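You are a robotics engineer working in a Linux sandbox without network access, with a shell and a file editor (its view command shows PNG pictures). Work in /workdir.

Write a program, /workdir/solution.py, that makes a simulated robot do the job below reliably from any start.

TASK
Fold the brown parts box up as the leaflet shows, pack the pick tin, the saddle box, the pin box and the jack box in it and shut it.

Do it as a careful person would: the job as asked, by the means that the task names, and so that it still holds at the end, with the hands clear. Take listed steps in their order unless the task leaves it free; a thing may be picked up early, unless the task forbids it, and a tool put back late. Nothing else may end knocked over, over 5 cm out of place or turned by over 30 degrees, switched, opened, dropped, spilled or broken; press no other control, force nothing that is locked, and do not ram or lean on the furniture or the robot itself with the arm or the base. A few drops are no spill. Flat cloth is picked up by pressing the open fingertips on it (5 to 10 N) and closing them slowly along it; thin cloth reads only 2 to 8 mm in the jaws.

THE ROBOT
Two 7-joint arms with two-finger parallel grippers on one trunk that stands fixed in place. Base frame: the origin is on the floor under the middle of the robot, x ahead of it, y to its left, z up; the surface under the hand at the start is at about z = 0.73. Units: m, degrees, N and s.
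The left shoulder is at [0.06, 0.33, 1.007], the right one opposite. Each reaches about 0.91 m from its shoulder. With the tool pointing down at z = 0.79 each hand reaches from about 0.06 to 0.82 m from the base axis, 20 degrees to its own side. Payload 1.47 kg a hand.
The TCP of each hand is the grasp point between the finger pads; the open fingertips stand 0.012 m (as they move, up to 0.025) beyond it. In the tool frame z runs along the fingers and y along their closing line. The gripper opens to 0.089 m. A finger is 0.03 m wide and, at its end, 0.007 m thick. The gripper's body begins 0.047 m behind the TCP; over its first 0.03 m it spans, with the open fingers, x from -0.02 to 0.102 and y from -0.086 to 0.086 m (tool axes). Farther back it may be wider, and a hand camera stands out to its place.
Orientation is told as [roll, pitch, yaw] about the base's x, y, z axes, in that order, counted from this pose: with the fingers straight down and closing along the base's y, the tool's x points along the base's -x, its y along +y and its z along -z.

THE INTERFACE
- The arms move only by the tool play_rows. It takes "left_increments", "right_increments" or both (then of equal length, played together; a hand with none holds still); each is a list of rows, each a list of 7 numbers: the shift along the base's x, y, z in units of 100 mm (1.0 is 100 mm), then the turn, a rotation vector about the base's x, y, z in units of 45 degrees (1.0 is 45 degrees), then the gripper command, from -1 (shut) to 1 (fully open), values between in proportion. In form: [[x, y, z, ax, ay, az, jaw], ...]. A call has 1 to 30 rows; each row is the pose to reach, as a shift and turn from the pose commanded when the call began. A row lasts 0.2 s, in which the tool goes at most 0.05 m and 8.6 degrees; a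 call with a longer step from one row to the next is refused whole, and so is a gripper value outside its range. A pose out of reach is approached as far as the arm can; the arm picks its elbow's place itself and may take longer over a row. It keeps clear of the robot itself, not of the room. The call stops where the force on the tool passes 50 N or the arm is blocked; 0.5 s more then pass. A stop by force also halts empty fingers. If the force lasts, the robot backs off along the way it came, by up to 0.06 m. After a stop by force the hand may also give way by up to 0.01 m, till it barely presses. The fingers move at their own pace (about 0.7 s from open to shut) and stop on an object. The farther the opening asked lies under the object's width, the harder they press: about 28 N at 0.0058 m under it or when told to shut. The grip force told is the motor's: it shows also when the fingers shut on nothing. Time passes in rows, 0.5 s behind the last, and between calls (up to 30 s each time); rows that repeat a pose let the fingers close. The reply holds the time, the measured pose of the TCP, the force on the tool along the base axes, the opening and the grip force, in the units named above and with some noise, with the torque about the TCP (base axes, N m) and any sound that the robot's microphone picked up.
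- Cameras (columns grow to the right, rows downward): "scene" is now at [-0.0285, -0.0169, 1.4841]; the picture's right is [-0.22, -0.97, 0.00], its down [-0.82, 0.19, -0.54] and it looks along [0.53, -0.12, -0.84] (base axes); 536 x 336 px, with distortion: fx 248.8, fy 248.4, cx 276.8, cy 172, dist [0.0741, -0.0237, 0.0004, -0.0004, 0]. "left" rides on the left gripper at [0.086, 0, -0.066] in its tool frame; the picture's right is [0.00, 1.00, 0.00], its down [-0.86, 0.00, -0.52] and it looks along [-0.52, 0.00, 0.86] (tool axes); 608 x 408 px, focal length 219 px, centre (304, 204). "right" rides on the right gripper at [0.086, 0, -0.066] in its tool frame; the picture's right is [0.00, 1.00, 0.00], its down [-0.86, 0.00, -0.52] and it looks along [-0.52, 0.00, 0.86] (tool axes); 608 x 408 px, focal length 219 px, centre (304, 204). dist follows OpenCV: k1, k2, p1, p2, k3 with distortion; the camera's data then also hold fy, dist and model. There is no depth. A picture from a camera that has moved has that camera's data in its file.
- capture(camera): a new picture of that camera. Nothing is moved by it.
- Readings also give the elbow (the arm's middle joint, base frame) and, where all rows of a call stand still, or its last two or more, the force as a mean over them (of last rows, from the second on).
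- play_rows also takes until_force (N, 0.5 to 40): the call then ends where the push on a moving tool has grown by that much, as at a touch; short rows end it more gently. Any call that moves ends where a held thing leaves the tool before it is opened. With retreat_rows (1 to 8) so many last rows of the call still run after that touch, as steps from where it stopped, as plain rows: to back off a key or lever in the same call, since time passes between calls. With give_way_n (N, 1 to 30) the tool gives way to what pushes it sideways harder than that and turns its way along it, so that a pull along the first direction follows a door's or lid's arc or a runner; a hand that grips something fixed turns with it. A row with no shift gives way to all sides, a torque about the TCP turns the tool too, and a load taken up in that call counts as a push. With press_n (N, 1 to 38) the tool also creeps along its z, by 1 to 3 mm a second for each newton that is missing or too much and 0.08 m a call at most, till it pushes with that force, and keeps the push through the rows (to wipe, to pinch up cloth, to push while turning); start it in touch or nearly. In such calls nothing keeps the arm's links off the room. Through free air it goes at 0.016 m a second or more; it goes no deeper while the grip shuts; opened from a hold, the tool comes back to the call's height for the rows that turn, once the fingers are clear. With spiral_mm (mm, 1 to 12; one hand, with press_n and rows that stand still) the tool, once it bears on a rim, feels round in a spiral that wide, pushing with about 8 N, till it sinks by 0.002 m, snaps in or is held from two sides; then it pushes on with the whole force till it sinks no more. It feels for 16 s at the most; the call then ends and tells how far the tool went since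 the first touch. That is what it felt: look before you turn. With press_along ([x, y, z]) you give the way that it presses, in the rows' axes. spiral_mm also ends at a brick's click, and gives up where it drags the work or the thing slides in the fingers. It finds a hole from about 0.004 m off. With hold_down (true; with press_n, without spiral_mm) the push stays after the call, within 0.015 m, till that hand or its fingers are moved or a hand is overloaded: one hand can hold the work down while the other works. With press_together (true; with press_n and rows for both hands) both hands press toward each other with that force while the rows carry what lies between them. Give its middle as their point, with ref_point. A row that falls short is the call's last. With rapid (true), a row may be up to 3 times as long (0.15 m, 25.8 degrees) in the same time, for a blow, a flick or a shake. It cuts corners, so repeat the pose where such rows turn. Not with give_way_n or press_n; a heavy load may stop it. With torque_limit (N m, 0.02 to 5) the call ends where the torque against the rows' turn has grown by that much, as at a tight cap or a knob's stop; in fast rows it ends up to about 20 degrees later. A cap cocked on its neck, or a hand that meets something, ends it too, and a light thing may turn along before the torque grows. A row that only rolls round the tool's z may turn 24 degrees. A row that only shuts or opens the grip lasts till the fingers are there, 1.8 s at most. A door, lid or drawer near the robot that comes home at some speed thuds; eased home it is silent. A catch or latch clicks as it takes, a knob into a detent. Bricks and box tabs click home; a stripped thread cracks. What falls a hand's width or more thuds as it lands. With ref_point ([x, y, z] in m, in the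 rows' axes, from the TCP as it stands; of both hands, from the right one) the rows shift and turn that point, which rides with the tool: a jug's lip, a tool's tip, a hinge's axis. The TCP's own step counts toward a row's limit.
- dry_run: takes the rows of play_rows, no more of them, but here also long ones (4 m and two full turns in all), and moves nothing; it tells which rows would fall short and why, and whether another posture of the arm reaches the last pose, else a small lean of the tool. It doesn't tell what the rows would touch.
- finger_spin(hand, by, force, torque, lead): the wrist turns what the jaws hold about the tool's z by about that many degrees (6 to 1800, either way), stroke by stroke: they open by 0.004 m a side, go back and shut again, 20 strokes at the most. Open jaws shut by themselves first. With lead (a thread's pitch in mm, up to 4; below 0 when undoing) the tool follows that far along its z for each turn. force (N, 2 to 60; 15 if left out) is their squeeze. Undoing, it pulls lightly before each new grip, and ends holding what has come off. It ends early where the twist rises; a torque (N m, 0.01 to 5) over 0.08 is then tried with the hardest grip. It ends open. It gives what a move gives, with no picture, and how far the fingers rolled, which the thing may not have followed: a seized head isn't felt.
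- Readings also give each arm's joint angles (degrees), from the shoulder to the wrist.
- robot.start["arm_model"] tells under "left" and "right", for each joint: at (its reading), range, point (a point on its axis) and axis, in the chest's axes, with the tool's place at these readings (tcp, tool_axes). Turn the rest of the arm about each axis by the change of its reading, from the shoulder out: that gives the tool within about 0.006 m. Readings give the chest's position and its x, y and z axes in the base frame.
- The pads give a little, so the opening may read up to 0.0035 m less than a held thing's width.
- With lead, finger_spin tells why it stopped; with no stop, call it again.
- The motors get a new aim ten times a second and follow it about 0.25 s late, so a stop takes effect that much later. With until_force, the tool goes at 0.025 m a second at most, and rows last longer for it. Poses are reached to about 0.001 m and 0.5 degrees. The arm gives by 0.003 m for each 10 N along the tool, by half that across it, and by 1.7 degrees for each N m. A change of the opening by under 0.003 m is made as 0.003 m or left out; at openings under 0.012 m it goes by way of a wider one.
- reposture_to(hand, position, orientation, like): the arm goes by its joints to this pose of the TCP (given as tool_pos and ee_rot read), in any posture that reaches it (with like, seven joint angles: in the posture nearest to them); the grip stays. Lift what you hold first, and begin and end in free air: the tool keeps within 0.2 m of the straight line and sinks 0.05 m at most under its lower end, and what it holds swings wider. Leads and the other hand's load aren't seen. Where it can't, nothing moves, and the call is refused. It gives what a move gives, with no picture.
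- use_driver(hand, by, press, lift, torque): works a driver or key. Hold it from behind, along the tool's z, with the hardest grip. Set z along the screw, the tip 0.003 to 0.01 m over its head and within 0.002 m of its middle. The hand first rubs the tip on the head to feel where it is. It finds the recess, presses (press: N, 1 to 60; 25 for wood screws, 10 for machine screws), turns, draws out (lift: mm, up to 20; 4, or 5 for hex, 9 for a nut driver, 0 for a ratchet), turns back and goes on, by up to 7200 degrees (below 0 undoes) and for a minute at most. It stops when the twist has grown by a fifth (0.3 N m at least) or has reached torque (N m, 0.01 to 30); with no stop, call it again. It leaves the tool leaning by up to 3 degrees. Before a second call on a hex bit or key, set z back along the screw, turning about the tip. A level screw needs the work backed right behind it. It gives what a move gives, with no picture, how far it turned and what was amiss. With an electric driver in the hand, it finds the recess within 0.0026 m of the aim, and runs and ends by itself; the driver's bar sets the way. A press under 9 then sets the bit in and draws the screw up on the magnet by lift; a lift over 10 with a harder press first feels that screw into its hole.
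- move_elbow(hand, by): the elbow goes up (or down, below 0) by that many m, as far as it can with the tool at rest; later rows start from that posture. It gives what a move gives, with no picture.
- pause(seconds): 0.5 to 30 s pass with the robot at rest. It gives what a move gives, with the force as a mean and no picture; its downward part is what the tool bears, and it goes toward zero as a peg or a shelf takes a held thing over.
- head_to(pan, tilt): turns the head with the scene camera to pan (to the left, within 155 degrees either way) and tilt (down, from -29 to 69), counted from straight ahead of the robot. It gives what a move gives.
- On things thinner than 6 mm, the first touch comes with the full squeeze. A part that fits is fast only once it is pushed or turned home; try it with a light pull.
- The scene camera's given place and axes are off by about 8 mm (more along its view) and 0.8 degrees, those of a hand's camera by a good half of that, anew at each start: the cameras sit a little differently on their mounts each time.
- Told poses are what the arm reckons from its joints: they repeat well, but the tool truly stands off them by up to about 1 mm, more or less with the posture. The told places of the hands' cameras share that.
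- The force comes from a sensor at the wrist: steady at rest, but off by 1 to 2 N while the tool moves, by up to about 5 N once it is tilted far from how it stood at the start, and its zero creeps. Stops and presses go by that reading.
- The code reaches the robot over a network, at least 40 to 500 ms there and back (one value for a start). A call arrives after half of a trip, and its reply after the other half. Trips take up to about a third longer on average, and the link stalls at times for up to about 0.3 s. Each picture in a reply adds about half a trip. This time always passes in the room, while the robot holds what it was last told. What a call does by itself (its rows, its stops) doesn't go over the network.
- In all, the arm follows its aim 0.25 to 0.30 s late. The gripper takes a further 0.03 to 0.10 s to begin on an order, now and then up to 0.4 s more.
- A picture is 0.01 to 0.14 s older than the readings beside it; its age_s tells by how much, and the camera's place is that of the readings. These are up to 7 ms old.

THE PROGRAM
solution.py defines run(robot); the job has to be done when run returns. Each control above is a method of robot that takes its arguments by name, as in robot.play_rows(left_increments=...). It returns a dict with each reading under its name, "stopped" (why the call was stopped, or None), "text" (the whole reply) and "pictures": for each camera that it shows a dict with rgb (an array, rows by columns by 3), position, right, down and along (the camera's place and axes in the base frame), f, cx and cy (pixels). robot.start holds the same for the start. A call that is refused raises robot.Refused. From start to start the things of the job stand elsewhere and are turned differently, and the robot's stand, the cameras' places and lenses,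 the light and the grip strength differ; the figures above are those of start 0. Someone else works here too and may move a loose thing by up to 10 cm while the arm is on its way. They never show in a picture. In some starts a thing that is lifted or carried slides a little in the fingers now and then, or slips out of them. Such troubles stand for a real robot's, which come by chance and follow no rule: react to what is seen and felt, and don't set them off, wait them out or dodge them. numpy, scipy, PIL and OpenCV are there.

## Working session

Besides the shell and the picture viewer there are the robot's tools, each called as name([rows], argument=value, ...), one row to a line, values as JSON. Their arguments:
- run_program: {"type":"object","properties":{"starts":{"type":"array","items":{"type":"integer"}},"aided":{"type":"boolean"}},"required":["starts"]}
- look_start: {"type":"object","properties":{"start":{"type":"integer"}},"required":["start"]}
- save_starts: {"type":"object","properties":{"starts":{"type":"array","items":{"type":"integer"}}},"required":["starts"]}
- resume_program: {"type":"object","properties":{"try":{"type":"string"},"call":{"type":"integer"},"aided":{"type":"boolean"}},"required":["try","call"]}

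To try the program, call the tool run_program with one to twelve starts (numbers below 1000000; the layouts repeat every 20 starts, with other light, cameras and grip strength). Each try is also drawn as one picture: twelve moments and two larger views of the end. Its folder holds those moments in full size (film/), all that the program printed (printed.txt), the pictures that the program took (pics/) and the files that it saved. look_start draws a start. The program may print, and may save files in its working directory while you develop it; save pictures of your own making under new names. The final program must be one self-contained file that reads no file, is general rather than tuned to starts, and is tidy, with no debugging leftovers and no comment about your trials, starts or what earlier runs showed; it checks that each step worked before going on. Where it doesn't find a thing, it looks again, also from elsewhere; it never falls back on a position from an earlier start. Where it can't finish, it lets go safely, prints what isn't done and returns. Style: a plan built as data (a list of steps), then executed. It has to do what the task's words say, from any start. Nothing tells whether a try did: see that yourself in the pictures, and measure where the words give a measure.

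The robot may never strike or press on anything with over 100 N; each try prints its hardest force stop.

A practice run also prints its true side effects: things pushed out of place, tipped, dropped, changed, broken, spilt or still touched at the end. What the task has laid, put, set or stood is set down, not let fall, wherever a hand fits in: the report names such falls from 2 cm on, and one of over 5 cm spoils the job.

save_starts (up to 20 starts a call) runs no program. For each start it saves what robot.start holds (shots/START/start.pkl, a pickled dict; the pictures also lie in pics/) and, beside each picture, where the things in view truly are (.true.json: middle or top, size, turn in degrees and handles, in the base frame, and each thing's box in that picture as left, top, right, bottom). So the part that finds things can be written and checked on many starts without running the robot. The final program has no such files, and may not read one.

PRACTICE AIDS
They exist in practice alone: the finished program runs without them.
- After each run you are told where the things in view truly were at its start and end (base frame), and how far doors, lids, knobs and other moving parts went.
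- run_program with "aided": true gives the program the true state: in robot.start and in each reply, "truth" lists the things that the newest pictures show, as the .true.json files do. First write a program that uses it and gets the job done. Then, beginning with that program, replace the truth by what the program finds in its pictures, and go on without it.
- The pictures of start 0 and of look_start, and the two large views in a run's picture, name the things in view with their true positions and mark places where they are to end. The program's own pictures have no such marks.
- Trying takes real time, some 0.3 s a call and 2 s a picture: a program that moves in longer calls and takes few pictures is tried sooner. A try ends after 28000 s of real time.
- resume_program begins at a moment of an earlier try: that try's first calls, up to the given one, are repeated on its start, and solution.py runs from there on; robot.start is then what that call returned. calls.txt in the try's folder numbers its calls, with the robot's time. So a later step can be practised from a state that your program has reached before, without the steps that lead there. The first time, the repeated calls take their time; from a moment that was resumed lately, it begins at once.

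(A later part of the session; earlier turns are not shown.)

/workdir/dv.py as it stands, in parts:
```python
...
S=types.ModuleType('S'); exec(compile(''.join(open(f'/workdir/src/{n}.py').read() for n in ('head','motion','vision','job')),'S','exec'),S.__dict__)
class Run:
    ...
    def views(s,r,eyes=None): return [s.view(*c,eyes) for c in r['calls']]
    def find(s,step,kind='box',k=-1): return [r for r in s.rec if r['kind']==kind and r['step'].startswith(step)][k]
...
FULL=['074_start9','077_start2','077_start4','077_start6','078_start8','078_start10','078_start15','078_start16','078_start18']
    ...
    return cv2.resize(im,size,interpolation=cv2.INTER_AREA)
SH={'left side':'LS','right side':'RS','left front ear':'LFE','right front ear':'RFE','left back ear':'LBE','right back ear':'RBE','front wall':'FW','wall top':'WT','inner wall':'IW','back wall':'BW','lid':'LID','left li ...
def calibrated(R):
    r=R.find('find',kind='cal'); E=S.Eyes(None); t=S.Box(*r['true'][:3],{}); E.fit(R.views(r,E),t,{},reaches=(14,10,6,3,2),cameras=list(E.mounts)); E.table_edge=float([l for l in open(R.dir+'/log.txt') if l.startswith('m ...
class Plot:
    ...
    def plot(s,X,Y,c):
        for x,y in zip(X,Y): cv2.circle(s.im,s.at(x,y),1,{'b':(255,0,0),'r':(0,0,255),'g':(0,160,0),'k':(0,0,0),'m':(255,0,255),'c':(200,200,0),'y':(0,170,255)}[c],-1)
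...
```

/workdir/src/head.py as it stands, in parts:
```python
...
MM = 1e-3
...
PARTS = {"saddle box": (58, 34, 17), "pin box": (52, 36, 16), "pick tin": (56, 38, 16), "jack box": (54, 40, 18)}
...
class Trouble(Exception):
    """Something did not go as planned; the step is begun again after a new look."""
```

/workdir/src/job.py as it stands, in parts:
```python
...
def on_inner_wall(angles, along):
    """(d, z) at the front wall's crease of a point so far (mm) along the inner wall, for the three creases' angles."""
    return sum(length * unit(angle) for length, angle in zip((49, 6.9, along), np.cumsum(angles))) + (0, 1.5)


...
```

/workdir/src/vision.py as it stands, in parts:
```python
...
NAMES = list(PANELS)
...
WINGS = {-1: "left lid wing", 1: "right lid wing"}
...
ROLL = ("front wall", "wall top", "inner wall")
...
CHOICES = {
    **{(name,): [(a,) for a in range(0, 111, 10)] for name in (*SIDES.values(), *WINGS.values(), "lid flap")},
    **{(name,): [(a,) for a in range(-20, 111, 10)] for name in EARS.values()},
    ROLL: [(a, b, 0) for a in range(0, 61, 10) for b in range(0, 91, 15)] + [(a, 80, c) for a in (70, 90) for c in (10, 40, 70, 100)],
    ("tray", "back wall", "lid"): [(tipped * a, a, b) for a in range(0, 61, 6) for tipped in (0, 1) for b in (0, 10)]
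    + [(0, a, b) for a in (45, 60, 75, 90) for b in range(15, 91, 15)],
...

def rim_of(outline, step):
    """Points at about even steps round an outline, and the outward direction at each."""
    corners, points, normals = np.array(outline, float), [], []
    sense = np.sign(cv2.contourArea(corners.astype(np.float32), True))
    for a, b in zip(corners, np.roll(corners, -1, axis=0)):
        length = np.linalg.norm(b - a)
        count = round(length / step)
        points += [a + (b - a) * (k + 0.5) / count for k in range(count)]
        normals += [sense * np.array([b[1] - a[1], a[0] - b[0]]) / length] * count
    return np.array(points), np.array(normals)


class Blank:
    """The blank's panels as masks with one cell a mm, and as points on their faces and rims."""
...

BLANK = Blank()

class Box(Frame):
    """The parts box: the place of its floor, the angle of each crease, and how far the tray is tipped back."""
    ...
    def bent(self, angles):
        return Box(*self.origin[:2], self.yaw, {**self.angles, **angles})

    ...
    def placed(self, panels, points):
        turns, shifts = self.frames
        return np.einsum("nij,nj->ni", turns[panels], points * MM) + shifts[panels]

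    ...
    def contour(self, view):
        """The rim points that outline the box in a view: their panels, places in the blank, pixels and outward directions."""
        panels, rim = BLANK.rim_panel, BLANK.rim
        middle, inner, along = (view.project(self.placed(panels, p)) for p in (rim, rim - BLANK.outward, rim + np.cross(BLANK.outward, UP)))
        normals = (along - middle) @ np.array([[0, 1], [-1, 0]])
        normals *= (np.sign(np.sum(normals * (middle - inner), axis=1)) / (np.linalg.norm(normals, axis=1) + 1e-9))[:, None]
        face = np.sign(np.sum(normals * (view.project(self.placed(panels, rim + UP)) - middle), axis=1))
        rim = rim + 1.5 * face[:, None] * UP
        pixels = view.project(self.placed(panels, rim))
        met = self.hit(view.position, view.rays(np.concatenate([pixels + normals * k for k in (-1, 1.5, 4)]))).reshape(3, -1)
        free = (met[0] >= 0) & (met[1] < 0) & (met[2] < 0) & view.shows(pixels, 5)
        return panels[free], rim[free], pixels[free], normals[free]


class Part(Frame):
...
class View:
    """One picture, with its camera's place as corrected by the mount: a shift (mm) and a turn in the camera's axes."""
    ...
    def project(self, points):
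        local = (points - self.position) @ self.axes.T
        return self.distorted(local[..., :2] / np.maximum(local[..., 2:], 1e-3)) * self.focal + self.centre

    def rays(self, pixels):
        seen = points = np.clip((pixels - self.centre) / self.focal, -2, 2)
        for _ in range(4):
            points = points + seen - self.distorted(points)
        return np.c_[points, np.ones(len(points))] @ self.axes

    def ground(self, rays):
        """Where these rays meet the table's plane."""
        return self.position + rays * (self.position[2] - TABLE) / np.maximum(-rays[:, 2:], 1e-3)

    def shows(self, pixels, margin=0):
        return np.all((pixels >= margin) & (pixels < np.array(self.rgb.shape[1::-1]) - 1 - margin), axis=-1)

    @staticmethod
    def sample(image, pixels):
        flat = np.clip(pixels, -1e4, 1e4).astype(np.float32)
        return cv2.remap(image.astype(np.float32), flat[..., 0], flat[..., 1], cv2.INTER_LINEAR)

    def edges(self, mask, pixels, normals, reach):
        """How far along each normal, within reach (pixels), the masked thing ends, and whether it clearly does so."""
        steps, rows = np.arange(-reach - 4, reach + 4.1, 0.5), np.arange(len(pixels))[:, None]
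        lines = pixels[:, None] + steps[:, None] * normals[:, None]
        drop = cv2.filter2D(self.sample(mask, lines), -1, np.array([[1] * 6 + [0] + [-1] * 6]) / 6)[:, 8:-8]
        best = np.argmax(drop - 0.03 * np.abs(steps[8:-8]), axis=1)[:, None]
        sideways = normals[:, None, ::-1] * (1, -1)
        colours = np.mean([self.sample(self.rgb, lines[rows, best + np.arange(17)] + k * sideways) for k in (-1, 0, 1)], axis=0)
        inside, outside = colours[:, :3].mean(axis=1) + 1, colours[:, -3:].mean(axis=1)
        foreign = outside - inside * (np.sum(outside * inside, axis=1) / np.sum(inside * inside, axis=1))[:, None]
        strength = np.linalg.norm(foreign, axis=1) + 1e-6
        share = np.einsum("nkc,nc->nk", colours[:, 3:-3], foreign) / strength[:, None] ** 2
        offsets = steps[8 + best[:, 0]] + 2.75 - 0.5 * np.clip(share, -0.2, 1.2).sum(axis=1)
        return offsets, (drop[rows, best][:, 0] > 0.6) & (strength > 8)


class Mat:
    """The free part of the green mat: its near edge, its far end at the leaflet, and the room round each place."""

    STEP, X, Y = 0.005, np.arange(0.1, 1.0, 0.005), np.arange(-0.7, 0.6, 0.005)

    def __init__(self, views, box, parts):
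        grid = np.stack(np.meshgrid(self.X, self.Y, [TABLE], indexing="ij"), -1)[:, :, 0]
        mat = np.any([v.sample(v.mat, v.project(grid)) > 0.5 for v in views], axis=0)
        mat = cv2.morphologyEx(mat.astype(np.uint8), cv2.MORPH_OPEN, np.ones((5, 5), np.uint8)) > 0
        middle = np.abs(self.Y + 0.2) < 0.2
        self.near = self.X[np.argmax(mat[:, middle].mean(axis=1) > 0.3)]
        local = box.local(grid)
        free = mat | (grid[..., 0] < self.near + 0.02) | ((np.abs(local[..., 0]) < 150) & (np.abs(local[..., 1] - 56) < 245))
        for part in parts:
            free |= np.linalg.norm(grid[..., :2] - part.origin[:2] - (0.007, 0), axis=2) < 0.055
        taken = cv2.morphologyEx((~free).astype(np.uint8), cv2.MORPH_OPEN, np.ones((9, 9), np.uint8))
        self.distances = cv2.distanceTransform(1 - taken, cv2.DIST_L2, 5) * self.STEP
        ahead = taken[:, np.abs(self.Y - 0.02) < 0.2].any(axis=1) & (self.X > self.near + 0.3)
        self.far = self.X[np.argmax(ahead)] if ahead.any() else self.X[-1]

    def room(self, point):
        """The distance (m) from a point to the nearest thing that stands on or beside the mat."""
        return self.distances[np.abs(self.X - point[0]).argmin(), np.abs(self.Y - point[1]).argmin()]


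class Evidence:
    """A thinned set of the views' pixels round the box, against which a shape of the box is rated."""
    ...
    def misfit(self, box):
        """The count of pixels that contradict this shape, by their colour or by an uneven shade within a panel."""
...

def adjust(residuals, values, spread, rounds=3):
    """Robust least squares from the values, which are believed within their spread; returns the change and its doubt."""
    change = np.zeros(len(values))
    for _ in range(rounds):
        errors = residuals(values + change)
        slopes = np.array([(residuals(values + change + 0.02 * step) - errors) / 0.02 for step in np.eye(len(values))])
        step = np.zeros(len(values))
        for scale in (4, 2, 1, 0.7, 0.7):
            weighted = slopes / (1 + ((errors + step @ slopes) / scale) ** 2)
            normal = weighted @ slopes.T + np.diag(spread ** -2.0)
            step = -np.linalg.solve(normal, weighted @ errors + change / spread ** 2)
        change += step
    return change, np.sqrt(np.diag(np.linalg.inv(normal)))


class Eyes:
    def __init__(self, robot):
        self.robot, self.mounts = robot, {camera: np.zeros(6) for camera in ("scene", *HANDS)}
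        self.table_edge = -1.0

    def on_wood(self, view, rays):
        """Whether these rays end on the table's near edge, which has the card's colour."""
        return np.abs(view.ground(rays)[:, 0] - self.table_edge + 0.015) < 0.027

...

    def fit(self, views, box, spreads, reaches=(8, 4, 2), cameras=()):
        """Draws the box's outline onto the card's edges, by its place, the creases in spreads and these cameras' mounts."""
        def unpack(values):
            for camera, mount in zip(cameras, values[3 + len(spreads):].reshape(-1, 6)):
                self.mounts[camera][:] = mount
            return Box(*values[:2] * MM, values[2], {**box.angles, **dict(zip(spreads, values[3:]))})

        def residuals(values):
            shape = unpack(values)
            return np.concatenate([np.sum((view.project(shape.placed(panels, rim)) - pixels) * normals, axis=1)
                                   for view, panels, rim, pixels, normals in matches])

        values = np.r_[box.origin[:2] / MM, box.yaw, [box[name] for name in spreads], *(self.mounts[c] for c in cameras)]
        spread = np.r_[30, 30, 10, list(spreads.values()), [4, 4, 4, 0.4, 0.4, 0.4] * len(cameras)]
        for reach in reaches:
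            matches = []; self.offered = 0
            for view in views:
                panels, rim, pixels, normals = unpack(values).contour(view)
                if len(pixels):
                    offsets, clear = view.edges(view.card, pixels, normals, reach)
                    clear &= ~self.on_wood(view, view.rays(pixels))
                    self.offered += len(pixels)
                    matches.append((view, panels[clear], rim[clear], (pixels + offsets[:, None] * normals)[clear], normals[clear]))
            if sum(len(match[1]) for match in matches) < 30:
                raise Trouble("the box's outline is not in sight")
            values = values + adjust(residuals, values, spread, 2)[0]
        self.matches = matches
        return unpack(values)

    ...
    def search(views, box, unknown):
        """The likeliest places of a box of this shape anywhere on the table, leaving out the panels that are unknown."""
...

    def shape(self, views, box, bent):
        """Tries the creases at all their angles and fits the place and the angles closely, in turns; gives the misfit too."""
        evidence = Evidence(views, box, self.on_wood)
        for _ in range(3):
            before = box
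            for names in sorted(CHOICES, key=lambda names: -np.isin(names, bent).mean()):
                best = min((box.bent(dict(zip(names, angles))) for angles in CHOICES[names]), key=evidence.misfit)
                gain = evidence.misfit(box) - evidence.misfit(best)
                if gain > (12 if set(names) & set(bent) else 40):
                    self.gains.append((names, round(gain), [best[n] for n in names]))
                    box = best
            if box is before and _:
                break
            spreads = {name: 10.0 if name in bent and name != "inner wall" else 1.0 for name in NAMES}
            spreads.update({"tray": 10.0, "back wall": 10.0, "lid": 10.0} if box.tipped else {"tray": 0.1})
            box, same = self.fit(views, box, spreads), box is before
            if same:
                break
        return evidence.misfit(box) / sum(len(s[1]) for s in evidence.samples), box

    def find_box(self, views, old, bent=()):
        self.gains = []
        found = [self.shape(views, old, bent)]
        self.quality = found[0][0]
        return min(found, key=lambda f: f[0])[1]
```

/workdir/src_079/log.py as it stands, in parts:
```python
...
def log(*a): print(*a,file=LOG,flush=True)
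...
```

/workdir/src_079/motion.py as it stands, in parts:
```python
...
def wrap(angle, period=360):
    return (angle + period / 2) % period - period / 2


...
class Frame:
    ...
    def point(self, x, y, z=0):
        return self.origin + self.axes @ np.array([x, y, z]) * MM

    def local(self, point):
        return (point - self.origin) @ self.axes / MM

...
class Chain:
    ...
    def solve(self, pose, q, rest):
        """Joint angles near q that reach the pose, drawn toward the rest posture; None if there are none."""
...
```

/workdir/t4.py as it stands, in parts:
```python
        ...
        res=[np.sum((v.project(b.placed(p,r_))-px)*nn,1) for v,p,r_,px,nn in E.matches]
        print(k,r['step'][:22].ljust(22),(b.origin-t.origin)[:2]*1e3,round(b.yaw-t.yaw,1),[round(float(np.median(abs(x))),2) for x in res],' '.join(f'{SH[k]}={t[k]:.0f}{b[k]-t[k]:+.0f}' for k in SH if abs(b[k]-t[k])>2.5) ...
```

View /workdir/v/a.png

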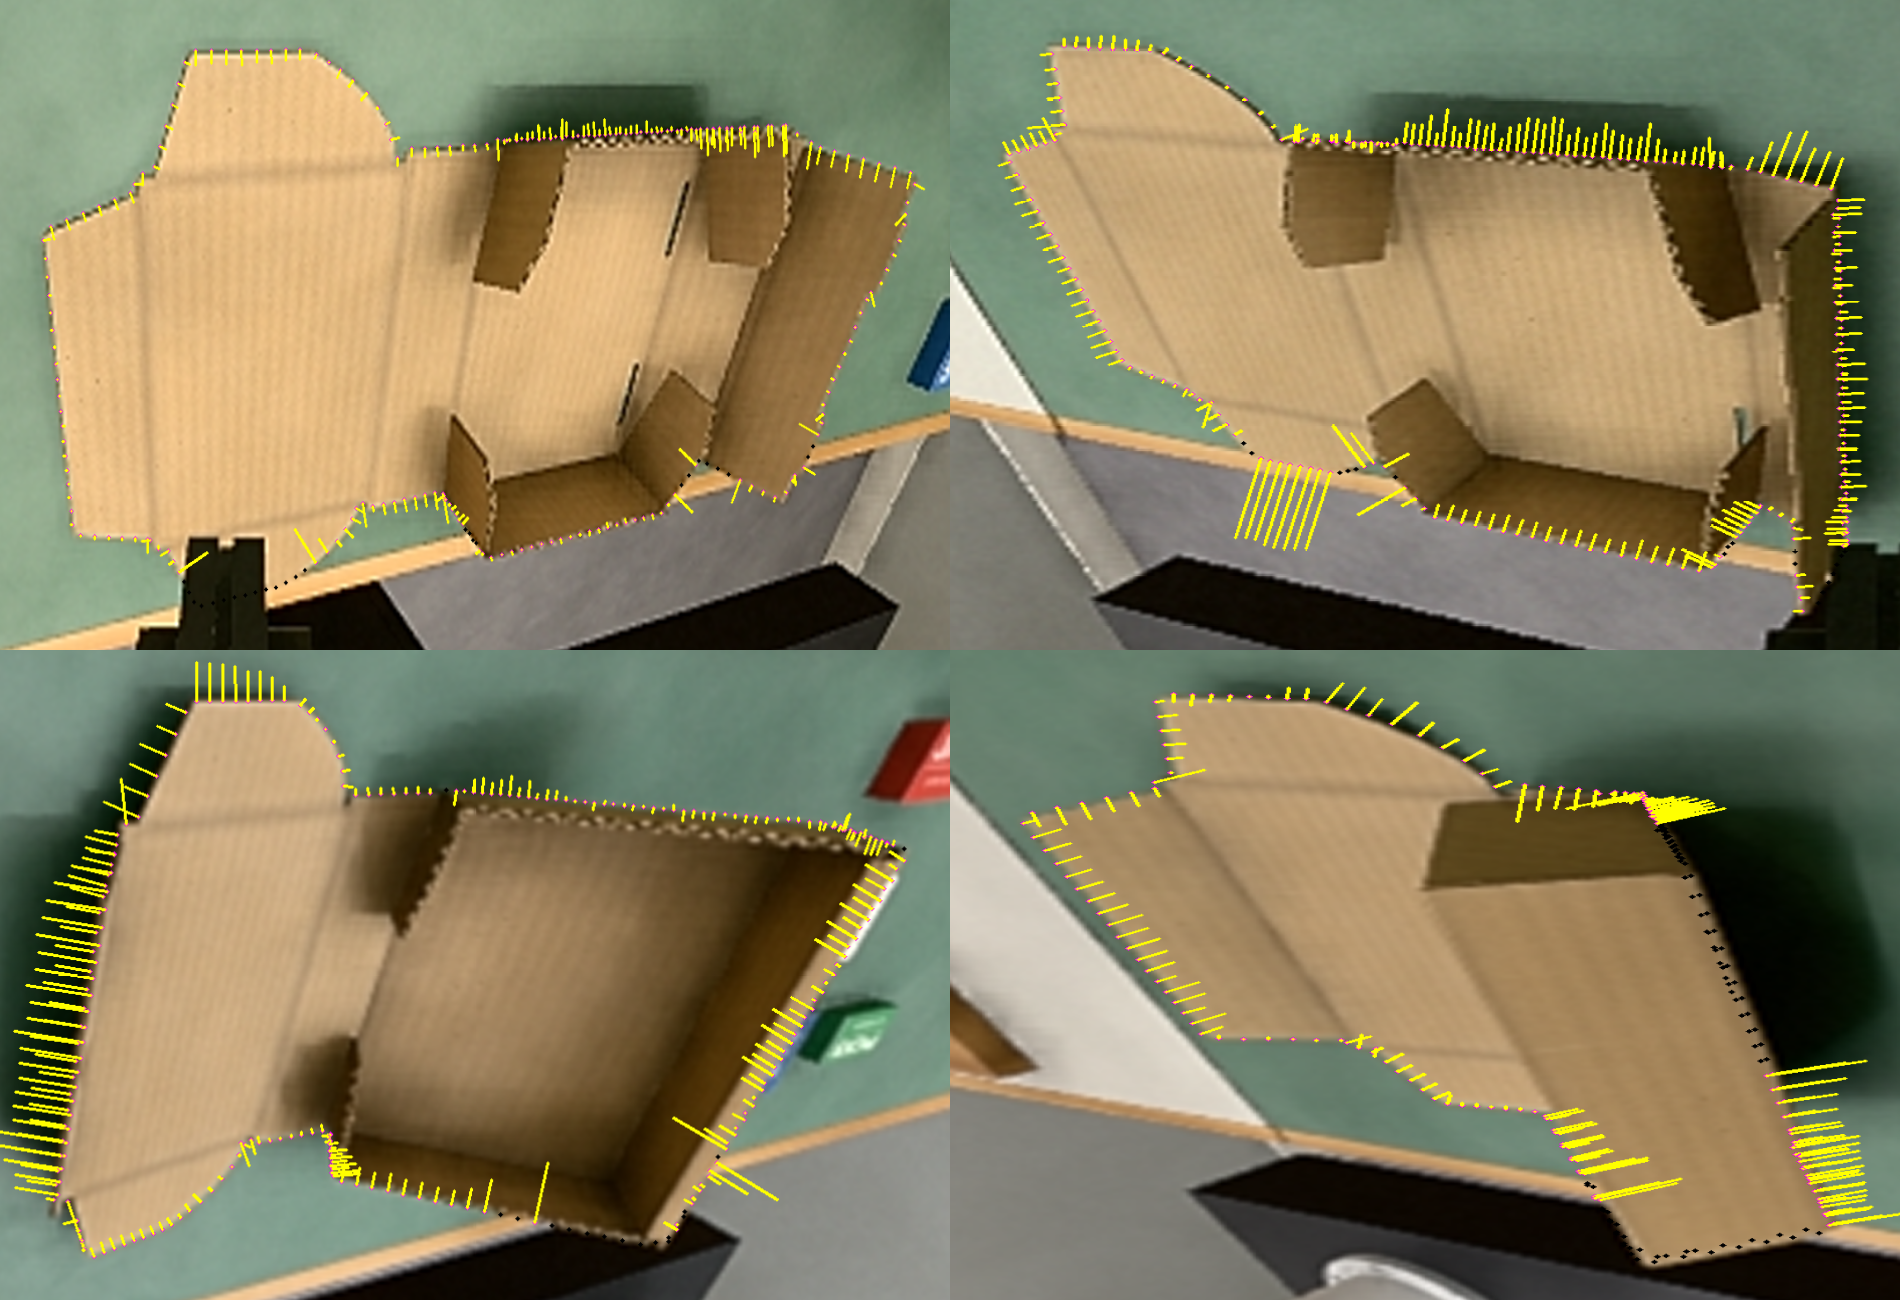

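```bash
cd /workdir && free -g | head -2 && cat > t9.py <<'E'
from dv import *
import collections, multiprocessing as mp
def mk(mode):
  def edges(self, mask, pixels, normals, reach):
    steps, rows = np.arange(-reach - 4, reach + 4.1, 0.5), np.arange(len(pixels))[:, None]
    lines = pixels[:, None] + steps[:, None] * normals[:, None]
    drop = cv2.filter2D(self.sample(mask, lines), -1, np.array([[1] * 6 + [0] + [-1] * 6]) / 6)[:, 8:-8]
    best = np.argmax(drop - 0.03 * np.abs(steps[8:-8]), axis=1)[:, None]
    sideways = normals[:, None, ::-1] * (1, -1)
    colours = np.mean([self.sample(self.rgb, lines[rows, best + np.arange(17)] + k * sideways) for k in (-1, 0, 1)], axis=0)
    ins, out = colours[:, :3].mean(axis=1) + 1, colours[:, -3:].mean(axis=1)+1
    orth=lambda a,b: a-b*(np.sum(a*b,1)/np.sum(b*b,1))[:,None]
    u=lambda a:a/(np.linalg.norm(a,axis=1)[:,None]+1e-6)
    fo,fi=orth(out,ins),-orth(ins,out)
    w={'B':u(fo),'C':u(out-ins),'D':u(u(fo)+u(fi)),'E':u(fi),'F':u(u(fo)*np.linalg.norm(out,axis=1)[:,None]**2+u(fi)*np.linalg.norm(ins,axis=1)[:,None]**2*.5)}[mode[0]]
    g=np.diff(np.einsum('nkc,nc->nk',colours,w),axis=1).clip(0); pos=np.arange(16)*.5-3.75
    g=g**(3 if '3' in mode else 2); off=(g*pos).sum(1)/(g.sum(1)+1e-9)
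    ok=(drop[rows, best][:, 0] > 0.6)&(np.sum((out-ins)*w,1)>8)
    if 'd' in mode: ok&=self.sample(self.light,lines[rows,best+14])[:,0]>-.8
    return steps[8+best[:,0]]+off,ok
  return edges
ORIG=S.View.edges
def one(a):
    n,mode=a; S.View.edges=ORIG if mode[0]=='A' else mk(mode)
    R=Run(n); E=calibrated(R); D=collections.defaultdict(list)
    for k,r in enumerate(R.rec):
        if r['kind']!='box' or r['step'].startswith(('set the','pack','find')) and 'tray' not in r['step'] or not r['old']: continue
        vs=R.views(r,E); t=S.Box(*r['true']); bent=r['bent']
        sp={name: 10.0 if name in bent and name != "inner wall" else 1.0 for name in S.NAMES}; sp.update({"tray": 10.0, "back wall": 10.0, "lid": 10.0} if t.tipped else {"tray": 0.1})
        if 'n' in mode:
            keep={c:m.copy() for c,m in E.mounts.items()}; S.NUIS=.25; b=E.fit(vs,t,sp,cameras=list(E.mounts)); S.NUIS=1
        else: b=E.fit(vs,t,sp)
        res=np.concatenate([np.sum((v.project(b.placed(p,r_))-px)*nn,1) for v,p,r_,px,nn in E.matches]); D['res'].append(np.median(abs(res))*10)
        if 'n' in mode:
            for c in keep: E.mounts[c][:]=keep[c]
        e=t.local(b.origin); T='T' if t.tipped else ''; D['x'+T].append(e[0]); D['y'+T].append(e[1])
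        for x in bent:
            if 'ear' in x or x in('wall top','inner wall','tray') or x=='front wall' and t[x]>60 or r['step'].startswith('shut') or x in S.WINGS.values() and t[x]<60: continue
            D[SH[x].lstrip('LR')+('c' if 'side' in x and t[x]>70 else '') if x!='lid' else 'LID'].append(b[x]-t[x])
        if 'wall top' in bent and t['front wall']<60:
            D['curl'].append(b['wall top']+b['inner wall']-t['wall top']-t['inner wall']); D['iw'].append(np.linalg.norm(S.on_inner_wall([b[x] for x in S.ROLL],24)-S.on_inner_wall([t[x] for x in S.ROLL],24)))
    return D
if __name__=='__main__':
  with mp.Pool(2) as P:
    for mode in sys.argv[1:]:
        D=collections.defaultdict(list)
        for d in P.map(one,[(n,mode) for n in FULL]):
            for k in d: D[k]+=d[k]
        print(mode.ljust(4),' '.join(f'{k}:{np.mean(v):.1f}±{np.std(v):.1f}' for k,v in sorted(D.items())),flush=True)
E
sed -i 's/\[4, 4, 4, 0.4, 0.4, 0.4\] \* len(cameras)\]/NUIS * np.array([4, 4, 4, 0.4, 0.4, 0.4] * len(cameras))]/; s/^BLANK = Blank()/BLANK = Blank(); NUIS = 1/' src/vision.py
export OMP_NUM_THREADS=1 OPENBLAS_NUM_THREADS=1; time python3 t9.py A B C D E F Bd Dd Bdn Ddn
```

```text
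               total        used        free      shared  buff/cache   available
Mem:               3           0           3           0           0           3
A    BW:0.1±0.7 FL:-1.3±2.9 FW:-0.6±1.2 S:-1.7±2.1 Sc:0.1±0.9 W:0.5±1.8 curl:-0.1±1.9 iw:1.1±0.7 res:2.6±0.7 x:0.3±0.8 xT:-0.1±1.8 y:-0.2±0.8 yT:0.7±1.1
B    BW:0.1±0.8 FL:-0.8±1.5 FW:-0.9±1.0 S:-1.3±1.8 Sc:0.7±1.0 W:0.5±1.7 curl:0.8±1.8 iw:1.0±0.7 res:2.5±0.8 x:0.2±0.8 xT:0.0±1.9 y:-0.2±0.8 yT:0.9±1.2
C    BW:-0.3±0.5 FL:1.2±1.4 FW:-0.4±2.1 S:1.1±0.9 Sc:2.0±1.1 W:2.8±2.2 curl:1.2±3.0 iw:1.2±1.2 res:3.0±0.8 x:-0.6±0.8 xT:-1.0±1.7 y:-0.1±0.8 yT:1.0±1.4
D    BW:-0.1±0.6 FL:0.6±2.0 FW:-0.7±0.8 S:0.5±0.9 Sc:0.9±0.8 W:1.7±1.4 curl:1.0±1.1 iw:0.8±0.6 res:2.2±0.6 x:-0.0±0.7 xT:-0.3±1.7 y:-0.1±0.7 yT:0.5±1.1
E    BW:0.0±0.6 FL:0.8±2.2 FW:-0.7±1.2 S:0.8±0.8 Sc:1.3±0.8 W:2.8±1.1 curl:1.2±1.9 iw:1.0±0.4 res:2.4±0.6 x:-0.3±0.7 xT:-0.7±1.7 y:0.0±0.8 yT:0.6±1.1
F    BW:-0.1±0.7 FL:0.5±2.7 FW:-0.7±1.0 S:0.7±0.9 Sc:0.9±0.8 W:1.6±1.5 curl:1.1±1.3 iw:0.9±0.6 res:2.2±0.6 x:-0.1±0.7 xT:-0.3±1.8 y:-0.1±0.7 yT:0.5±1.1
Bd   BW:-0.1±0.9 FL:-3.0±1.8 FW:-0.8±0.7 S:-1.0±1.6 Sc:0.7±1.1 W:0.4±1.6 curl:1.0±1.3 iw:0.8±0.5 res:2.3±0.7 x:0.2±0.8 xT:-0.0±2.0 y:-0.2±0.8 yT:0.7±1.1
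Dd   BW:-0.1±0.6 FL:-0.9±1.5 FW:-0.8±0.6 S:0.1±1.0 Sc:0.8±0.8 W:1.5±1.3 curl:1.0±0.9 iw:0.7±0.4 res:2.0±0.6 x:0.1±0.8 xT:-0.3±1.9 y:-0.1±0.7 yT:0.5±1.1
Bdn  BW:0.2±0.5 FL:-2.1±1.3 FW:-0.8±0.5 S:-1.3±1.4 Sc:-0.0±1.0 W:0.9±1.3 curl:0.9±1.0 iw:0.7±0.3 res:1.7±0.5 x:0.2±0.9 xT:-0.1±1.8 y:-0.3±0.9 yT:-0.1±0.9
Ddn  BW:-0.2±0.3 FL:-0.3±0.6 FW:-0.6±0.3 S:-0.3±0.5 Sc:0.4±0.5 W:1.6±0.9 curl:0.6±0.4 iw:0.6±0.3 res:1.4±0.4 x:-0.1±0.9 xT:-0.2±1.7 y:-0.4±0.9 yT:0.3±0.8
real	2m40.653s
user	4m56.190s
sys	0m1.563s
```

```bash
cd /workdir && python3 - <<'E'
s=open('src/vision.py').read()
s=s.replace("BLANK = Blank(); NUIS = 1","BLANK = Blank()")
a=s.index('    def edges('); b=s.index('class Mat:')
s=s[:a]+'''    def edges(self, mask, pixels, normals, reach):
        """How far along each normal, within reach (pixels), the masked thing ends, and whether it clearly does so."""
        steps, rows = np.arange(-reach - 4, reach + 4.1, 0.5), np.arange(len(pixels))[:, None]
        lines = pixels[:, None] + steps[:, None] * normals[:, None]
        drop = cv2.filter2D(self.sample(mask, lines), -1, np.array([[1] * 6 + [0] + [-1] * 6]) / 6)[:, 8:-8]
        best = np.argmax(drop - 0.03 * np.abs(steps[8:-8]), axis=1)[:, None]
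        sideways = normals[:, None, ::-1] * (1, -1)
        colours = np.mean([self.sample(self.rgb, lines[rows, best + np.arange(17)] + k * sideways) for k in (-1, 0, 1)], axis=0)
        inside, outside = colours[:, :3].mean(axis=1) + 1, colours[:, -3:].mean(axis=1) + 1
        hue = normalised(normalised(outside) - normalised(inside))
        rises = np.diff(np.einsum("nkc,nc->nk", colours, hue), axis=1).clip(0)
        offsets = steps[8 + best[:, 0]] + rises ** 2 @ np.arange(-3.75, 4, 0.5) / (np.sum(rises ** 2, axis=1) + 1e-9)
        return offsets, (drop[rows, best][:, 0] > 0.6) & (np.sum((outside - inside) * hue, axis=1) > 8)


'''+s[b:]
s=s.replace('''def rim_of(''','''def normalised(vectors):
    return vectors / (np.linalg.norm(vectors, axis=-1, keepdims=True) + 1e-9)


def rim_of(''')
s=s.replace('''        normals = (along - middle) @ np.array([[0, 1], [-1, 0]])
        normals *= (np.sign(np.sum(normals * (middle - inner), axis=1)) / (np.linalg.norm(normals, axis=1) + 1e-9))[:, None]
''','''        normals = normalised((along - middle)[:, ::-1] * (1, -1))
        normals *= np.sign(np.sum(normals * (middle - inner), axis=1, keepdims=True))
''')
a=s.index('def adjust('); b=s.index('class Eyes:')
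s=s[:a]+'''def adjust(residuals, values, belief, spread):
    """Robust least squares, from the values on, with each held to a belief within its spread."""
    for _ in range(2):
        errors, step = residuals(values), np.zeros(len(values))
        slopes = np.array([(residuals(values + 0.02 * change) - errors) / 0.02 for change in np.eye(len(values))])
        for scale in (4, 2, 1, 0.7, 0.7):
            weighted = slopes / (1 + ((errors + step @ slopes) / scale) ** 2)
            step = -np.linalg.solve(weighted @ slopes.T + np.diag(spread ** -2.0), weighted @ errors + (values - belief) / spread ** 2)
        values = values + step
    return values


'''+s[b:]
a=s.index('    def fit('); b=s.index('    @staticmethod\n    def search(')
s=s[:a]+'''    def fit(self, views, box, spreads, give=0.35, reaches=(9, 5, 2.5)):
        """Draws the box's outline onto the card's edges, by its place, the creases in spreads and the cameras' mounts.

        Returns the share of the outline that then lies on an edge, and the box.
        """
        def unpack(values):
            mounts = dict(zip(self.mounts, values[3 + len(spreads):].reshape(-1, 6)))
            for view in views:
                view.mount = mounts[view.camera]
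            return Box(*values[:2] * MM, wrap(values[2]), {**box.angles, **dict(zip(spreads, values[3:]))})

        def residuals(values):
            shape = unpack(values)
            return np.concatenate([np.sum((view.project(shape.placed(panels, rim)) - pixels) * normals, axis=1)
                                   for view, panels, rim, pixels, normals in matches])

        values = belief = np.concatenate([box.origin[:2] / MM, [box.yaw], [box[name] for name in spreads], *self.mounts.values()])
        spread = np.r_[50, 50, 20, list(spreads.values()), give * np.tile([4, 4, 4, 0.4, 0.4, 0.4], len(self.mounts))]
        for reach in reaches:
            matches, count = [], 0
            for view in views:
                panels, rim, pixels, normals = unpack(values).contour(view)
                if len(pixels):
                    offsets, clear = view.edges(view.card, pixels, normals, reach)
                    behind = view.sample(view.light, (pixels + (offsets[:, None] + 3) * normals)[None])[0]
                    telling = (behind > -0.8) & ~self.on_wood(view, view.rays(pixels))
                    use, count = clear & telling, count + telling.sum()
                    matches.append((view, panels[use], rim[use], (pixels + offsets[:, None] * normals)[use], normals[use]))
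            if sum(len(match[1]) for match in matches) < 30:
                return 0, box
            values = adjust(residuals, values, belief, spread)
        return np.sum(np.abs(residuals(values)) < 1) / count, unpack(values)

'''+s[b:]
a=s.index('    def shape(')
s=s[:a]+'''    def shape(self, views, box, bent):
        """Tries the creases at all their angles and fits the place and the angles closely, in turns; returns what fit does."""
        evidence, found = Evidence(views, box, self.on_wood), None
        for _ in range(3):
            before = box
            for names in sorted(CHOICES, key=lambda names: -np.isin(names, bent).mean()):
                best = min((box.bent(dict(zip(names, angles))) for angles in CHOICES[names]), key=evidence.misfit)
                if evidence.misfit(box) - evidence.misfit(best) > (12 if set(names) & set(bent) else 40):
                    box = best
            if box is not before or not found:
                spreads = {name: 12.0 if name in bent and name != "inner wall" else 2.0 for name in NAMES}
                spreads.update(dict.fromkeys(("tray", "back wall", "lid"), 12.0) if box.tipped else {"tray": 0.1})
                found = self.fit(views, box, spreads)
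            if box is before:
                break
            box = found[1]
        return found

    def find_box(self, views, old, bent=()):
        """The box near where it was, else anywhere on the table; bent names the creases that have been worked on."""
        self.path='near'
        if old is None:
            found = [self.fit(views, place, {}, 2, (14, 9, 5, 2.5)) for place in self.search(views, Box(0, 0, 0, {}), ())]
        else:
            found = [self.shape(views, old, bent)]
            self.first=found[0][0]
            if found[0][0] < 0.8:
                self.path='search'
                places = [self.fit(views, place, {}) for place in self.search(views, old, bent)]
                for _, place in sorted(places, key=lambda f: -f[0])[:2]:
                    found.append(self.shape(views, place, bent))
        share, box = max(found, key=lambda f: f[0])
        self.share=share
        if share < 0.6:
            raise Trouble("the box is not in sight")
        return self.fit(views, box, {}, 0.35 if old else 2, (2.5,))[1]

    def calibrate(self, views, box):
        """Finds how the cameras sit on their mounts, from views of the flat blank from several sides."""
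        share, box = self.fit(views, box, {}, 1.5, (14, 10, 6, 3, 2))
        self.share=share
        if share < 0.7:
            raise Trouble("the views of the blank do not agree")
        self.mounts = {view.camera: view.mount for view in views}
        return box
'''
s=s.replace("[(a, 80, c) for a in (70, 90) for c in (10, 40, 70, 100)]","[(70, 80, 10), (70, 80, 50), (90, 80, 100)]")
open('src/vision.py','w').write(s)
d=open('dv.py').read()
d=d.replace("E.fit(R.views(r,E),t,{},reaches=(14,10,6,3,2),cameras=list(E.mounts));","E.calibrate(R.views(r,E),t);")
open('dv.py','w').write(d)
E
cat > t7.py <<'E'
from dv import *
import multiprocessing as mp
def one(n):
    R=Run(n); out=[n]; E=S.Eyes(None); r=R.rec[0]; t=S.Box(*r['true']); t0=time.time(); b=E.find_box(R.views(r,E),None); s=E.share; e1=(b.origin-t.origin)[:2]*1e3
    b=E.calibrate(R.views(R.find('find',kind='cal'),E),b); E.table_edge=float([l for l in open(R.dir+'/log.txt') if l.startswith('mat ')][0].split()[1])
    out.append(f'survey {s:.2f} {e1} {E.share:.2f} {(b.origin-t.origin)[:2]*1e3} {S.wrap(b.yaw-t.yaw):.1f} {time.time()-t0:.1f}s'); shares=[]; T=0
    for k,r in enumerate(R.rec):
        if r['kind']!='box' or r['step'].startswith('set the') and 'tray' not in r['step'] or not r['old']: continue
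        vs=R.views(r,E); t=S.Box(*r['true']); t0=time.time()
        try: b=E.find_box(vs,S.Box(*r['old'][:3],b.angles),r['bent'])
        except S.Trouble as e: out.append(f"{k} {r['step']} {e} {E.share}"); b=t; continue
        T+=time.time()-t0; shares.append(E.share); e=(b.origin-t.origin)[:2]*1e3; bad=' '.join(f'{SH[k]}={t[k]:.0f}{b[k]-t[k]:+.0f}' for k in SH if abs(b[k]-t[k])>(3.5 if 'ear' not in k and k not in S.ROLL[1:] else 15))
        if bad or np.linalg.norm(e)>(4 if t.tipped else 2.5) or E.path!='near': out.append(f"{k} {r['step'][:18]:18} {e} {S.wrap(b.yaw-t.yaw):.1f} s{E.share:.2f} {E.path if E.path!='near' else ''} {bad}")
    return '\n   '.join(out)+f'\n   shares {min(shares):.2f} {np.median(shares):.2f} time {T:.0f}'
if __name__=='__main__':
    with mp.Pool(2) as P:
        for o in P.imap(one,sys.argv[1:] or FULL): print(o,flush=True)
E
export OMP_NUM_THREADS=1 OPENBLAS_NUM_THREADS=1; time python3 t7.py
```

```text
074_start9
   survey 0.91 [ 0.4 -0.4] 0.89 [ 0.4 -1.3] -0.1 1.2s
   49 fold the back ears [ 0.1 -1. ] -0.1 s0.98  LS=84+4
   51 fold the front ear [ 0.2 -0.7] -0.2 s0.99  LS=83+4
   53 lift the inner wal [ 0.4 -1. ] -0.1 s0.98  LS=83+4
   55 bend the wall top  [ 0.3 -1.3] -0.2 s0.97  LS=83+4
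   57 crease the wall to [ 0.5 -1.3] -0.1 s0.97  LS=83+4
   59 raise the front wa [ 0.  -1.2] -0.3 s0.97  LS=81+5
   61 roll the inner wal [-0.5 -1.2] -0.3 s0.91  WT=76-16
   63 press the tabs hom [-0.5 -1.3] -0.2 s0.94  WT=81-24
   65 fold the back wall [-1.4  0.3] -0.6 s0.96  WT=76-18
   67 fold the lid's fla [ 0.4 -0.9] -0.1 s0.97  WT=76-18
   69 turn the wings to  [-0.8 -2.2] -0.3 s0.94  WT=76-18
   71 fold the left lid  [-1.3 -2.9] -0.7 s0.95  WT=76-18 LW=89+4
   73 fold the right lid [-1.7 -2.7] -0.5 s0.94  WT=76-18 LW=89+4
   75 set the tray down  [-1.1 -2.4] -0.0 s0.91  LS=89+4 WT=76-17
   82 pack the saddle bo [-1.4 -2.4] -0.1 s0.90  LS=89+4 WT=76-16
   89 pack the pin box   [-1.1 -2.4] -0.1 s0.90  LS=89+4 WT=76-16
   96 pack the pick tin  [-1.2 -2.4] -0.1 s0.89  LS=89+5 WT=76-15
   103 pack the jack box  [-1.  -2.4] -0.1 s0.89  LS=89+5 WT=76-15
   106 shut the lid       [-1.4 -2.5] -0.2 s0.93  FL=86-9
   shares 0.89 0.96 time 53
077_start2
   survey 0.95 [-1.7 -2. ] 0.95 [0.4 1. ] 0.4 1.2s
   38 fold the back ears [0.8 0.7] 0.4 s0.98  LS=83+4
   47 roll the inner wal [ 1.2 -0.1] 0.3 s0.93  LS=90-4 WT=76-17
   49 press the tabs hom [0.5 0.1] 0.3 s0.92  FW=90+4 WT=81-24
   51 fold the back wall [1.2 1.3] 0.2 s0.95  WT=77-20
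   53 fold the lid's fla [0.1 1.6] -0.2 s0.95  WT=77-20
   55 turn the wings to  [2.  2.5] 0.8 s0.92  WT=77-19
   57 fold the left lid  [1.3 1.3] 0.4 s0.94  WT=78-19
   59 fold the right lid [1.2 1.1] 0.4 s0.96  WT=78-20 LW=89+4
   61 bring the tray to  [1.1 0. ] 0.5 s0.90  FW=90+4 WT=78-19
   63 make sure of the t [ 0.4 -0.7] 0.6 s0.92  FW=90+6 WT=78-17
   69 pack the saddle bo [ 0.5 -0.8] 0.6 s0.91  FW=90+6 WT=78-17
   76 pack the saddle bo [ 0.4 -0.8] 0.6 s0.91  FW=90+6 WT=78-17
   83 pack the pin box   [ 0.5 -1. ] 0.6 s0.91  FW=90+6 WT=78-17
   90 pack the pick tin  [ 0.7 -1.1] 0.7 s0.91  FW=90+6 WT=78-17
   97 pack the jack box  [ 0.7 -1.1] 0.7 s0.91  FW=90+7 WT=78-17
   100 shut the lid       [0.5 0.4] 0.6 s0.94  FW=90+5 WT=78-17 FL=86-9
   shares 0.90 0.94 time 63
077_start4
   survey 0.89 [0.9 1.1] 0.89 [-1.  0.] -0.1 1.2s
   41 fold the back ears [-0.7  0.4] 0.0 s0.97  LS=83+4
   48 raise the front wa [-0.7  0. ] 0.1 s0.94  LS=80+6
   50 roll the inner wal [-1.3 -0.4] 0.0 s0.92  LS=90-4
   52 press the tabs hom [-1.3 -0.4] 0.1 s0.95  WT=80-23
   54 fold the back wall [-1.3  1. ] -0.2 s0.91  WT=79-21
   56 fold the lid's fla [-1.4  1.2] -0.3 s0.90  WT=79-19
   58 turn the wings to  [-0.6  1.2] 0.4 s0.94  WT=79-19
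   60 fold the left lid  [-0.9  0.4] 0.1 s0.94  WT=79-19
   62 fold the right lid [-1.   0.4] -0.2 s0.94  WT=79-20 LID=6+4
   64 bring the tray to  [-1.4 -1. ] -0.1 s0.91  FW=90+4 WT=79-19
   66 make sure of the t [-1.3 -0.8] 0.1 s0.92  FW=90+5 WT=79-18
   73 pack the saddle bo [-1.5 -1.1] 0.0 s0.92  FW=90+5 WT=79-18
   80 pack the pin box   [-1.4 -0.8] 0.0 s0.91  FW=90+5 WT=79-18
   86 pack the pick tin  [-1.4 -0.9] 0.1 s0.92  FW=90+5 WT=79-18
   93 pack the pick tin  [-1.3 -0.7] 0.1 s0.92  FW=90+5 WT=79-18 RW=92+4
   100 pack the jack box  [-1.2 -0.8] 0.0 s0.92  FW=90+5 WT=79-18 RW=92+4
   103 shut the lid       [-1.7 -0.3] 0.0 s0.94  FW=90+4 WT=79-18 RW=92+4 FL=86-15
   shares 0.90 0.94 time 57
077_start6
   survey 0.98 [ 5.4 -0.4] 0.98 [-0.3 -0.5] -0.3 1.2s
   58 roll the inner wal [-1.2 -0.4] -0.2 s0.95  WT=80-19
   60 fold the back wall [-1.2  0.4] -0.4 s0.94  WT=79-16
   68 fold the right lid [-0.3 -0.3] -0.3 s0.94  LW=89+4
   70 bring the tray to  [-1.7  0.1] -0.1 s0.92  LW=89+4
   72 make sure of the t [-1.3 -0.9] -0.0 s0.90  FW=90+4 WT=79-18
   79 pack the saddle bo [-1.5 -1. ] -0.1 s0.90  FW=90+4 WT=79-17
   86 pack the pin box   [-1.5 -1.3] -0.0 s0.92  FW=90+5 WT=79-17
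   93 pack the pick tin  [-1.4 -1.4] -0.0 s0.92  FW=90+5 WT=79-17
   100 pack the jack box  [-1.6 -1.4] -0.1 s0.92  FW=90+6 WT=79-18
   103 shut the lid       [-2.  -0.7] -0.1 s0.93  FW=90+4 WT=79-17 FL=86-9
   shares 0.90 0.95 time 59
078_start8
   survey 0.94 [-4.  -1.8] 0.93 [1.  1.4] -0.0 1.3s
   52 roll the inner wal [1. 1.] 0.2 s0.92  WT=75-15
   54 press the tabs hom [0.7 0.5] 0.1 s0.94  WT=81-24
   56 fold the back wall [1.  2.1] -0.1 s0.92  WT=80-20
   58 fold the lid's fla [3. 2.] 0.3 s0.93  WT=80-18
   60 turn the wings to  [0.9 1.5] 0.4 s0.89  WT=80-18
   62 fold the left lid  [0.1 0.5] 0.0 s0.91  WT=80-18
   64 fold the right lid [0.6 0.9] -0.1 s0.94  WT=80-18
   66 bring the tray to  [0.5 1.4] -0.1 s0.91  WT=80-18
   68 make sure of the t [0.7 1. ] -0.1 s0.90  FW=90+5 WT=81-20
   75 pack the saddle bo [0.7 0.8] -0.1 s0.90  FW=90+6 WT=81-20
   82 pack the pin box   [0.6 0.8] -0.1 s0.90  FW=90+6 WT=81-20
   89 pack the pick tin  [0.8 0.6] -0.1 s0.90  FW=90+6 WT=81-20
   96 pack the jack box  [0.6 0.6] -0.1 s0.90  FW=90+7 WT=81-21
   99 shut the lid       [-0.2  0. ] 0.5 s0.92  FW=90+4 WT=81-20 FL=86-8
   shares 0.89 0.92 time 62
078_start10
   survey 0.97 [-1.3 -0.4] 0.97 [ 0.3 -1.4] -0.4 1.2s
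   49 fold the back ears [-0.6 -0.8] -0.4 s0.98  LS=82+5
   51 fold the front ear [-0.6 -0.8] -0.4 s0.98  LS=82+4
   53 crease the wall to [-0.7 -0.9] -0.5 s0.98  LS=82+4
   56 raise the front wa [-0.5 -0.6] -0.4 s0.98  LS=80+5
   58 roll the inner wal [-0.9 -1.2] -0.4 s0.92  LS=90-4
   60 press the tabs hom [-0.9 -1.3] -0.4 s0.95  WT=82-23
   62 fold the back wall [-0.8  1. ] -0.6 s0.94  WT=78-18
   64 fold the lid's fla [-2.8  0.8] -0.9 s0.94  WT=78-16
   66 turn the wings to  [-0.8 -1.8] -0.2 s0.96  WT=78-16
   68 fold the left lid  [-1.  -2.8] -0.6 s0.96  WT=78-15 LW=86+5
   70 fold the right lid [-1.1 -2.7] -0.5 s0.96  WT=78-15 LW=86+5
   72 set the tray down  [-1.5 -2.4] -0.0 s0.93  FW=90+4
   74 make sure of the t [-1. -2.] -0.4 s0.94  FW=90+4
   82 pack the saddle bo [-1.1 -2.1] -0.3 s0.94  FW=90+4
   106 shut the lid       [-1.5 -1.4] -0.3 s0.95  FL=87-10
   shares 0.92 0.96 time 69
078_start15
   survey 0.91 [-1.3  0.7] 0.89 [-1.2  0.6] 0.6 1.3s
   50 roll the inner wal [ 0.7 -0.3] 0.7 s0.93  WT=80-18
   shares 0.93 0.98 time 36
078_start16
   survey 0.94 [0.6 1.8] 0.93 [-0.1  1.5] 0.3 1.2s
   56 roll the inner wal [0.3 0.7] 0.3 s0.95  WT=78-16
   58 press the tabs hom [-0.1  0.8] 0.3 s0.96  WT=85-27
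   60 fold the back wall [1.  2.7] 0.1 s0.95  WT=80-21
   62 fold the lid's fla [-0.7  3. ] -0.2 s0.95  WT=80-20
   64 turn the wings to  [0.3 2.5] 0.8 s0.96  WT=80-19
   66 fold the left lid  [-0.4  1.6] 0.4 s0.96  WT=80-19
   68 fold the right lid [0.2 2.2] 0.6 s0.95  WT=80-18
   70 set the tray down  [-0.4  0.6] 0.3 s0.94  WT=80-17
   72 make sure of the t [-0.9  0.5] 0.2 s0.94  WT=80-15
   79 pack the saddle bo [-1.   0.4] 0.2 s0.94  WT=80-15
   86 pack the pin box   [-1.   0.3] 0.2 s0.94  WT=80-15
   93 pack the pick tin  [-0.9  0.4] 0.2 s0.94  WT=80-15
   100 pack the jack box  [-0.8  0.5] 0.3 s0.94  WT=80-15
   103 shut the lid       [-0.3  0.4] 0.5 s0.97  FL=88-10
   shares 0.93 0.96 time 62
078_start18
   survey 0.92 [ 0.6 -0.7] 0.91 [-0.2 -0.4] -0.3 1.2s
   50 roll the inner wal [-0.4 -1.1] -0.2 s0.93  WT=81-21
   52 fold the back wall [-0.1  0.6] -0.3 s0.96  WT=81-20
   54 fold the lid's fla [-0. -0.] -0.3 s0.96  WT=81-19
   56 turn the wings to  [-0.5 -0.6] 0.0 s0.94  WT=81-19
   58 fold the left lid  [-1.  -2.8] -0.4 s0.95  WT=81-19
   60 fold the right lid [ 0.  -1.6] -0.3 s0.95  WT=81-20
   62 bring the tray to  [-0.7 -2.3] -0.1 s0.93  WT=81-20
   64 make sure of the t [-0.4 -2.2] -0.1 s0.93  WT=82-20
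   71 pack the saddle bo [-0.5 -2.4] -0.1 s0.92  WT=82-20
   78 pack the pin box   [-0.5 -2.3] -0.1 s0.91  WT=82-20
   85 pack the pick tin  [-0.5 -2.5] -0.1 s0.92  WT=82-20
   91 pack the jack box  [-0.6 -2.7] -0.1 s0.92  FW=90+4 WT=82-19
   98 pack the jack box  [-0.6 -2.7] -0.1 s0.93  FW=90+4 WT=82-19
   101 shut the lid       [-0.8 -2.3] 0.1 s0.94  WT=82-19 FL=86-10
   shares 0.91 0.95 time 53
real	4m31.902s
user	8m46.239s
sys	0m0.834s
```

```bash
cd /workdir && cat > t10.py <<'E'
from dv import *
ims=[]; ax=[Plot((-1,1.6),(-1,1.2),(640,500)),Plot((-1,1.6),(-1,1.2),(640,500)),Plot((-1,1.6),(-1.8,1),(640,500))]; rng=np.random.default_rng(0)
for n in FULL:
    R=Run(n); E=calibrated(R); seen=set()
    for r in R.rec:
        if r['kind']!='part' or r['name'] not in r['truth'][-1] or (r['name'],r['calls'][0]) in seen: continue
        seen.add((r['name'],r['calls'][0]))
        t=r['truth'][-1][r['name']]; sz=S.PARTS[r['name']]; p=S.Part(*t['centre'][:2],t['yaw'],sz); z=(t['foot_top_z'][1]-.73)*1e3
        vs=R.views(r,E); col={'pick tin':'g','saddle box':'b','pin box':'k','jack box':'r'}[r['name']]
        if len(vs)>1 and rng.random()<.7: continue
        v=vs[0]; P=np.array([p.point(x*sz[0],y*sz[1],z) for x,y in rng.uniform(-.42,.42,(25,2))]); q=v.project(P)[None]; T=v.sample(v.tint,q)[0]; L=v.sample(v.light,q)[0]
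        ax[len(vs)>1].plot(T[:,0],T[:,1],col); ax[2].plot(T[:,0],L,col)
        if len(vs)==1 and (r['name'] in('pick tin',) or rng.random()<.3):
            c=v.project(p.point(0,0,8)).astype(int); ims.append(cv2.getRectSubPix(v.rgb[...,::-1].astype(np.uint8),(170,170),tuple(map(float,c))))
ims=[cv2.resize(i,(160,160)) for i in ims][:48]; ims+=[ims[0]*0]*(48-len(ims))
cv2.imwrite('v/a.png',np.vstack([np.hstack([a.im for a in ax])]+[np.hstack(ims[i:i+12]) for i in range(0,48,12)]))
E
python3 t10.py
```

```text
(no output)
```

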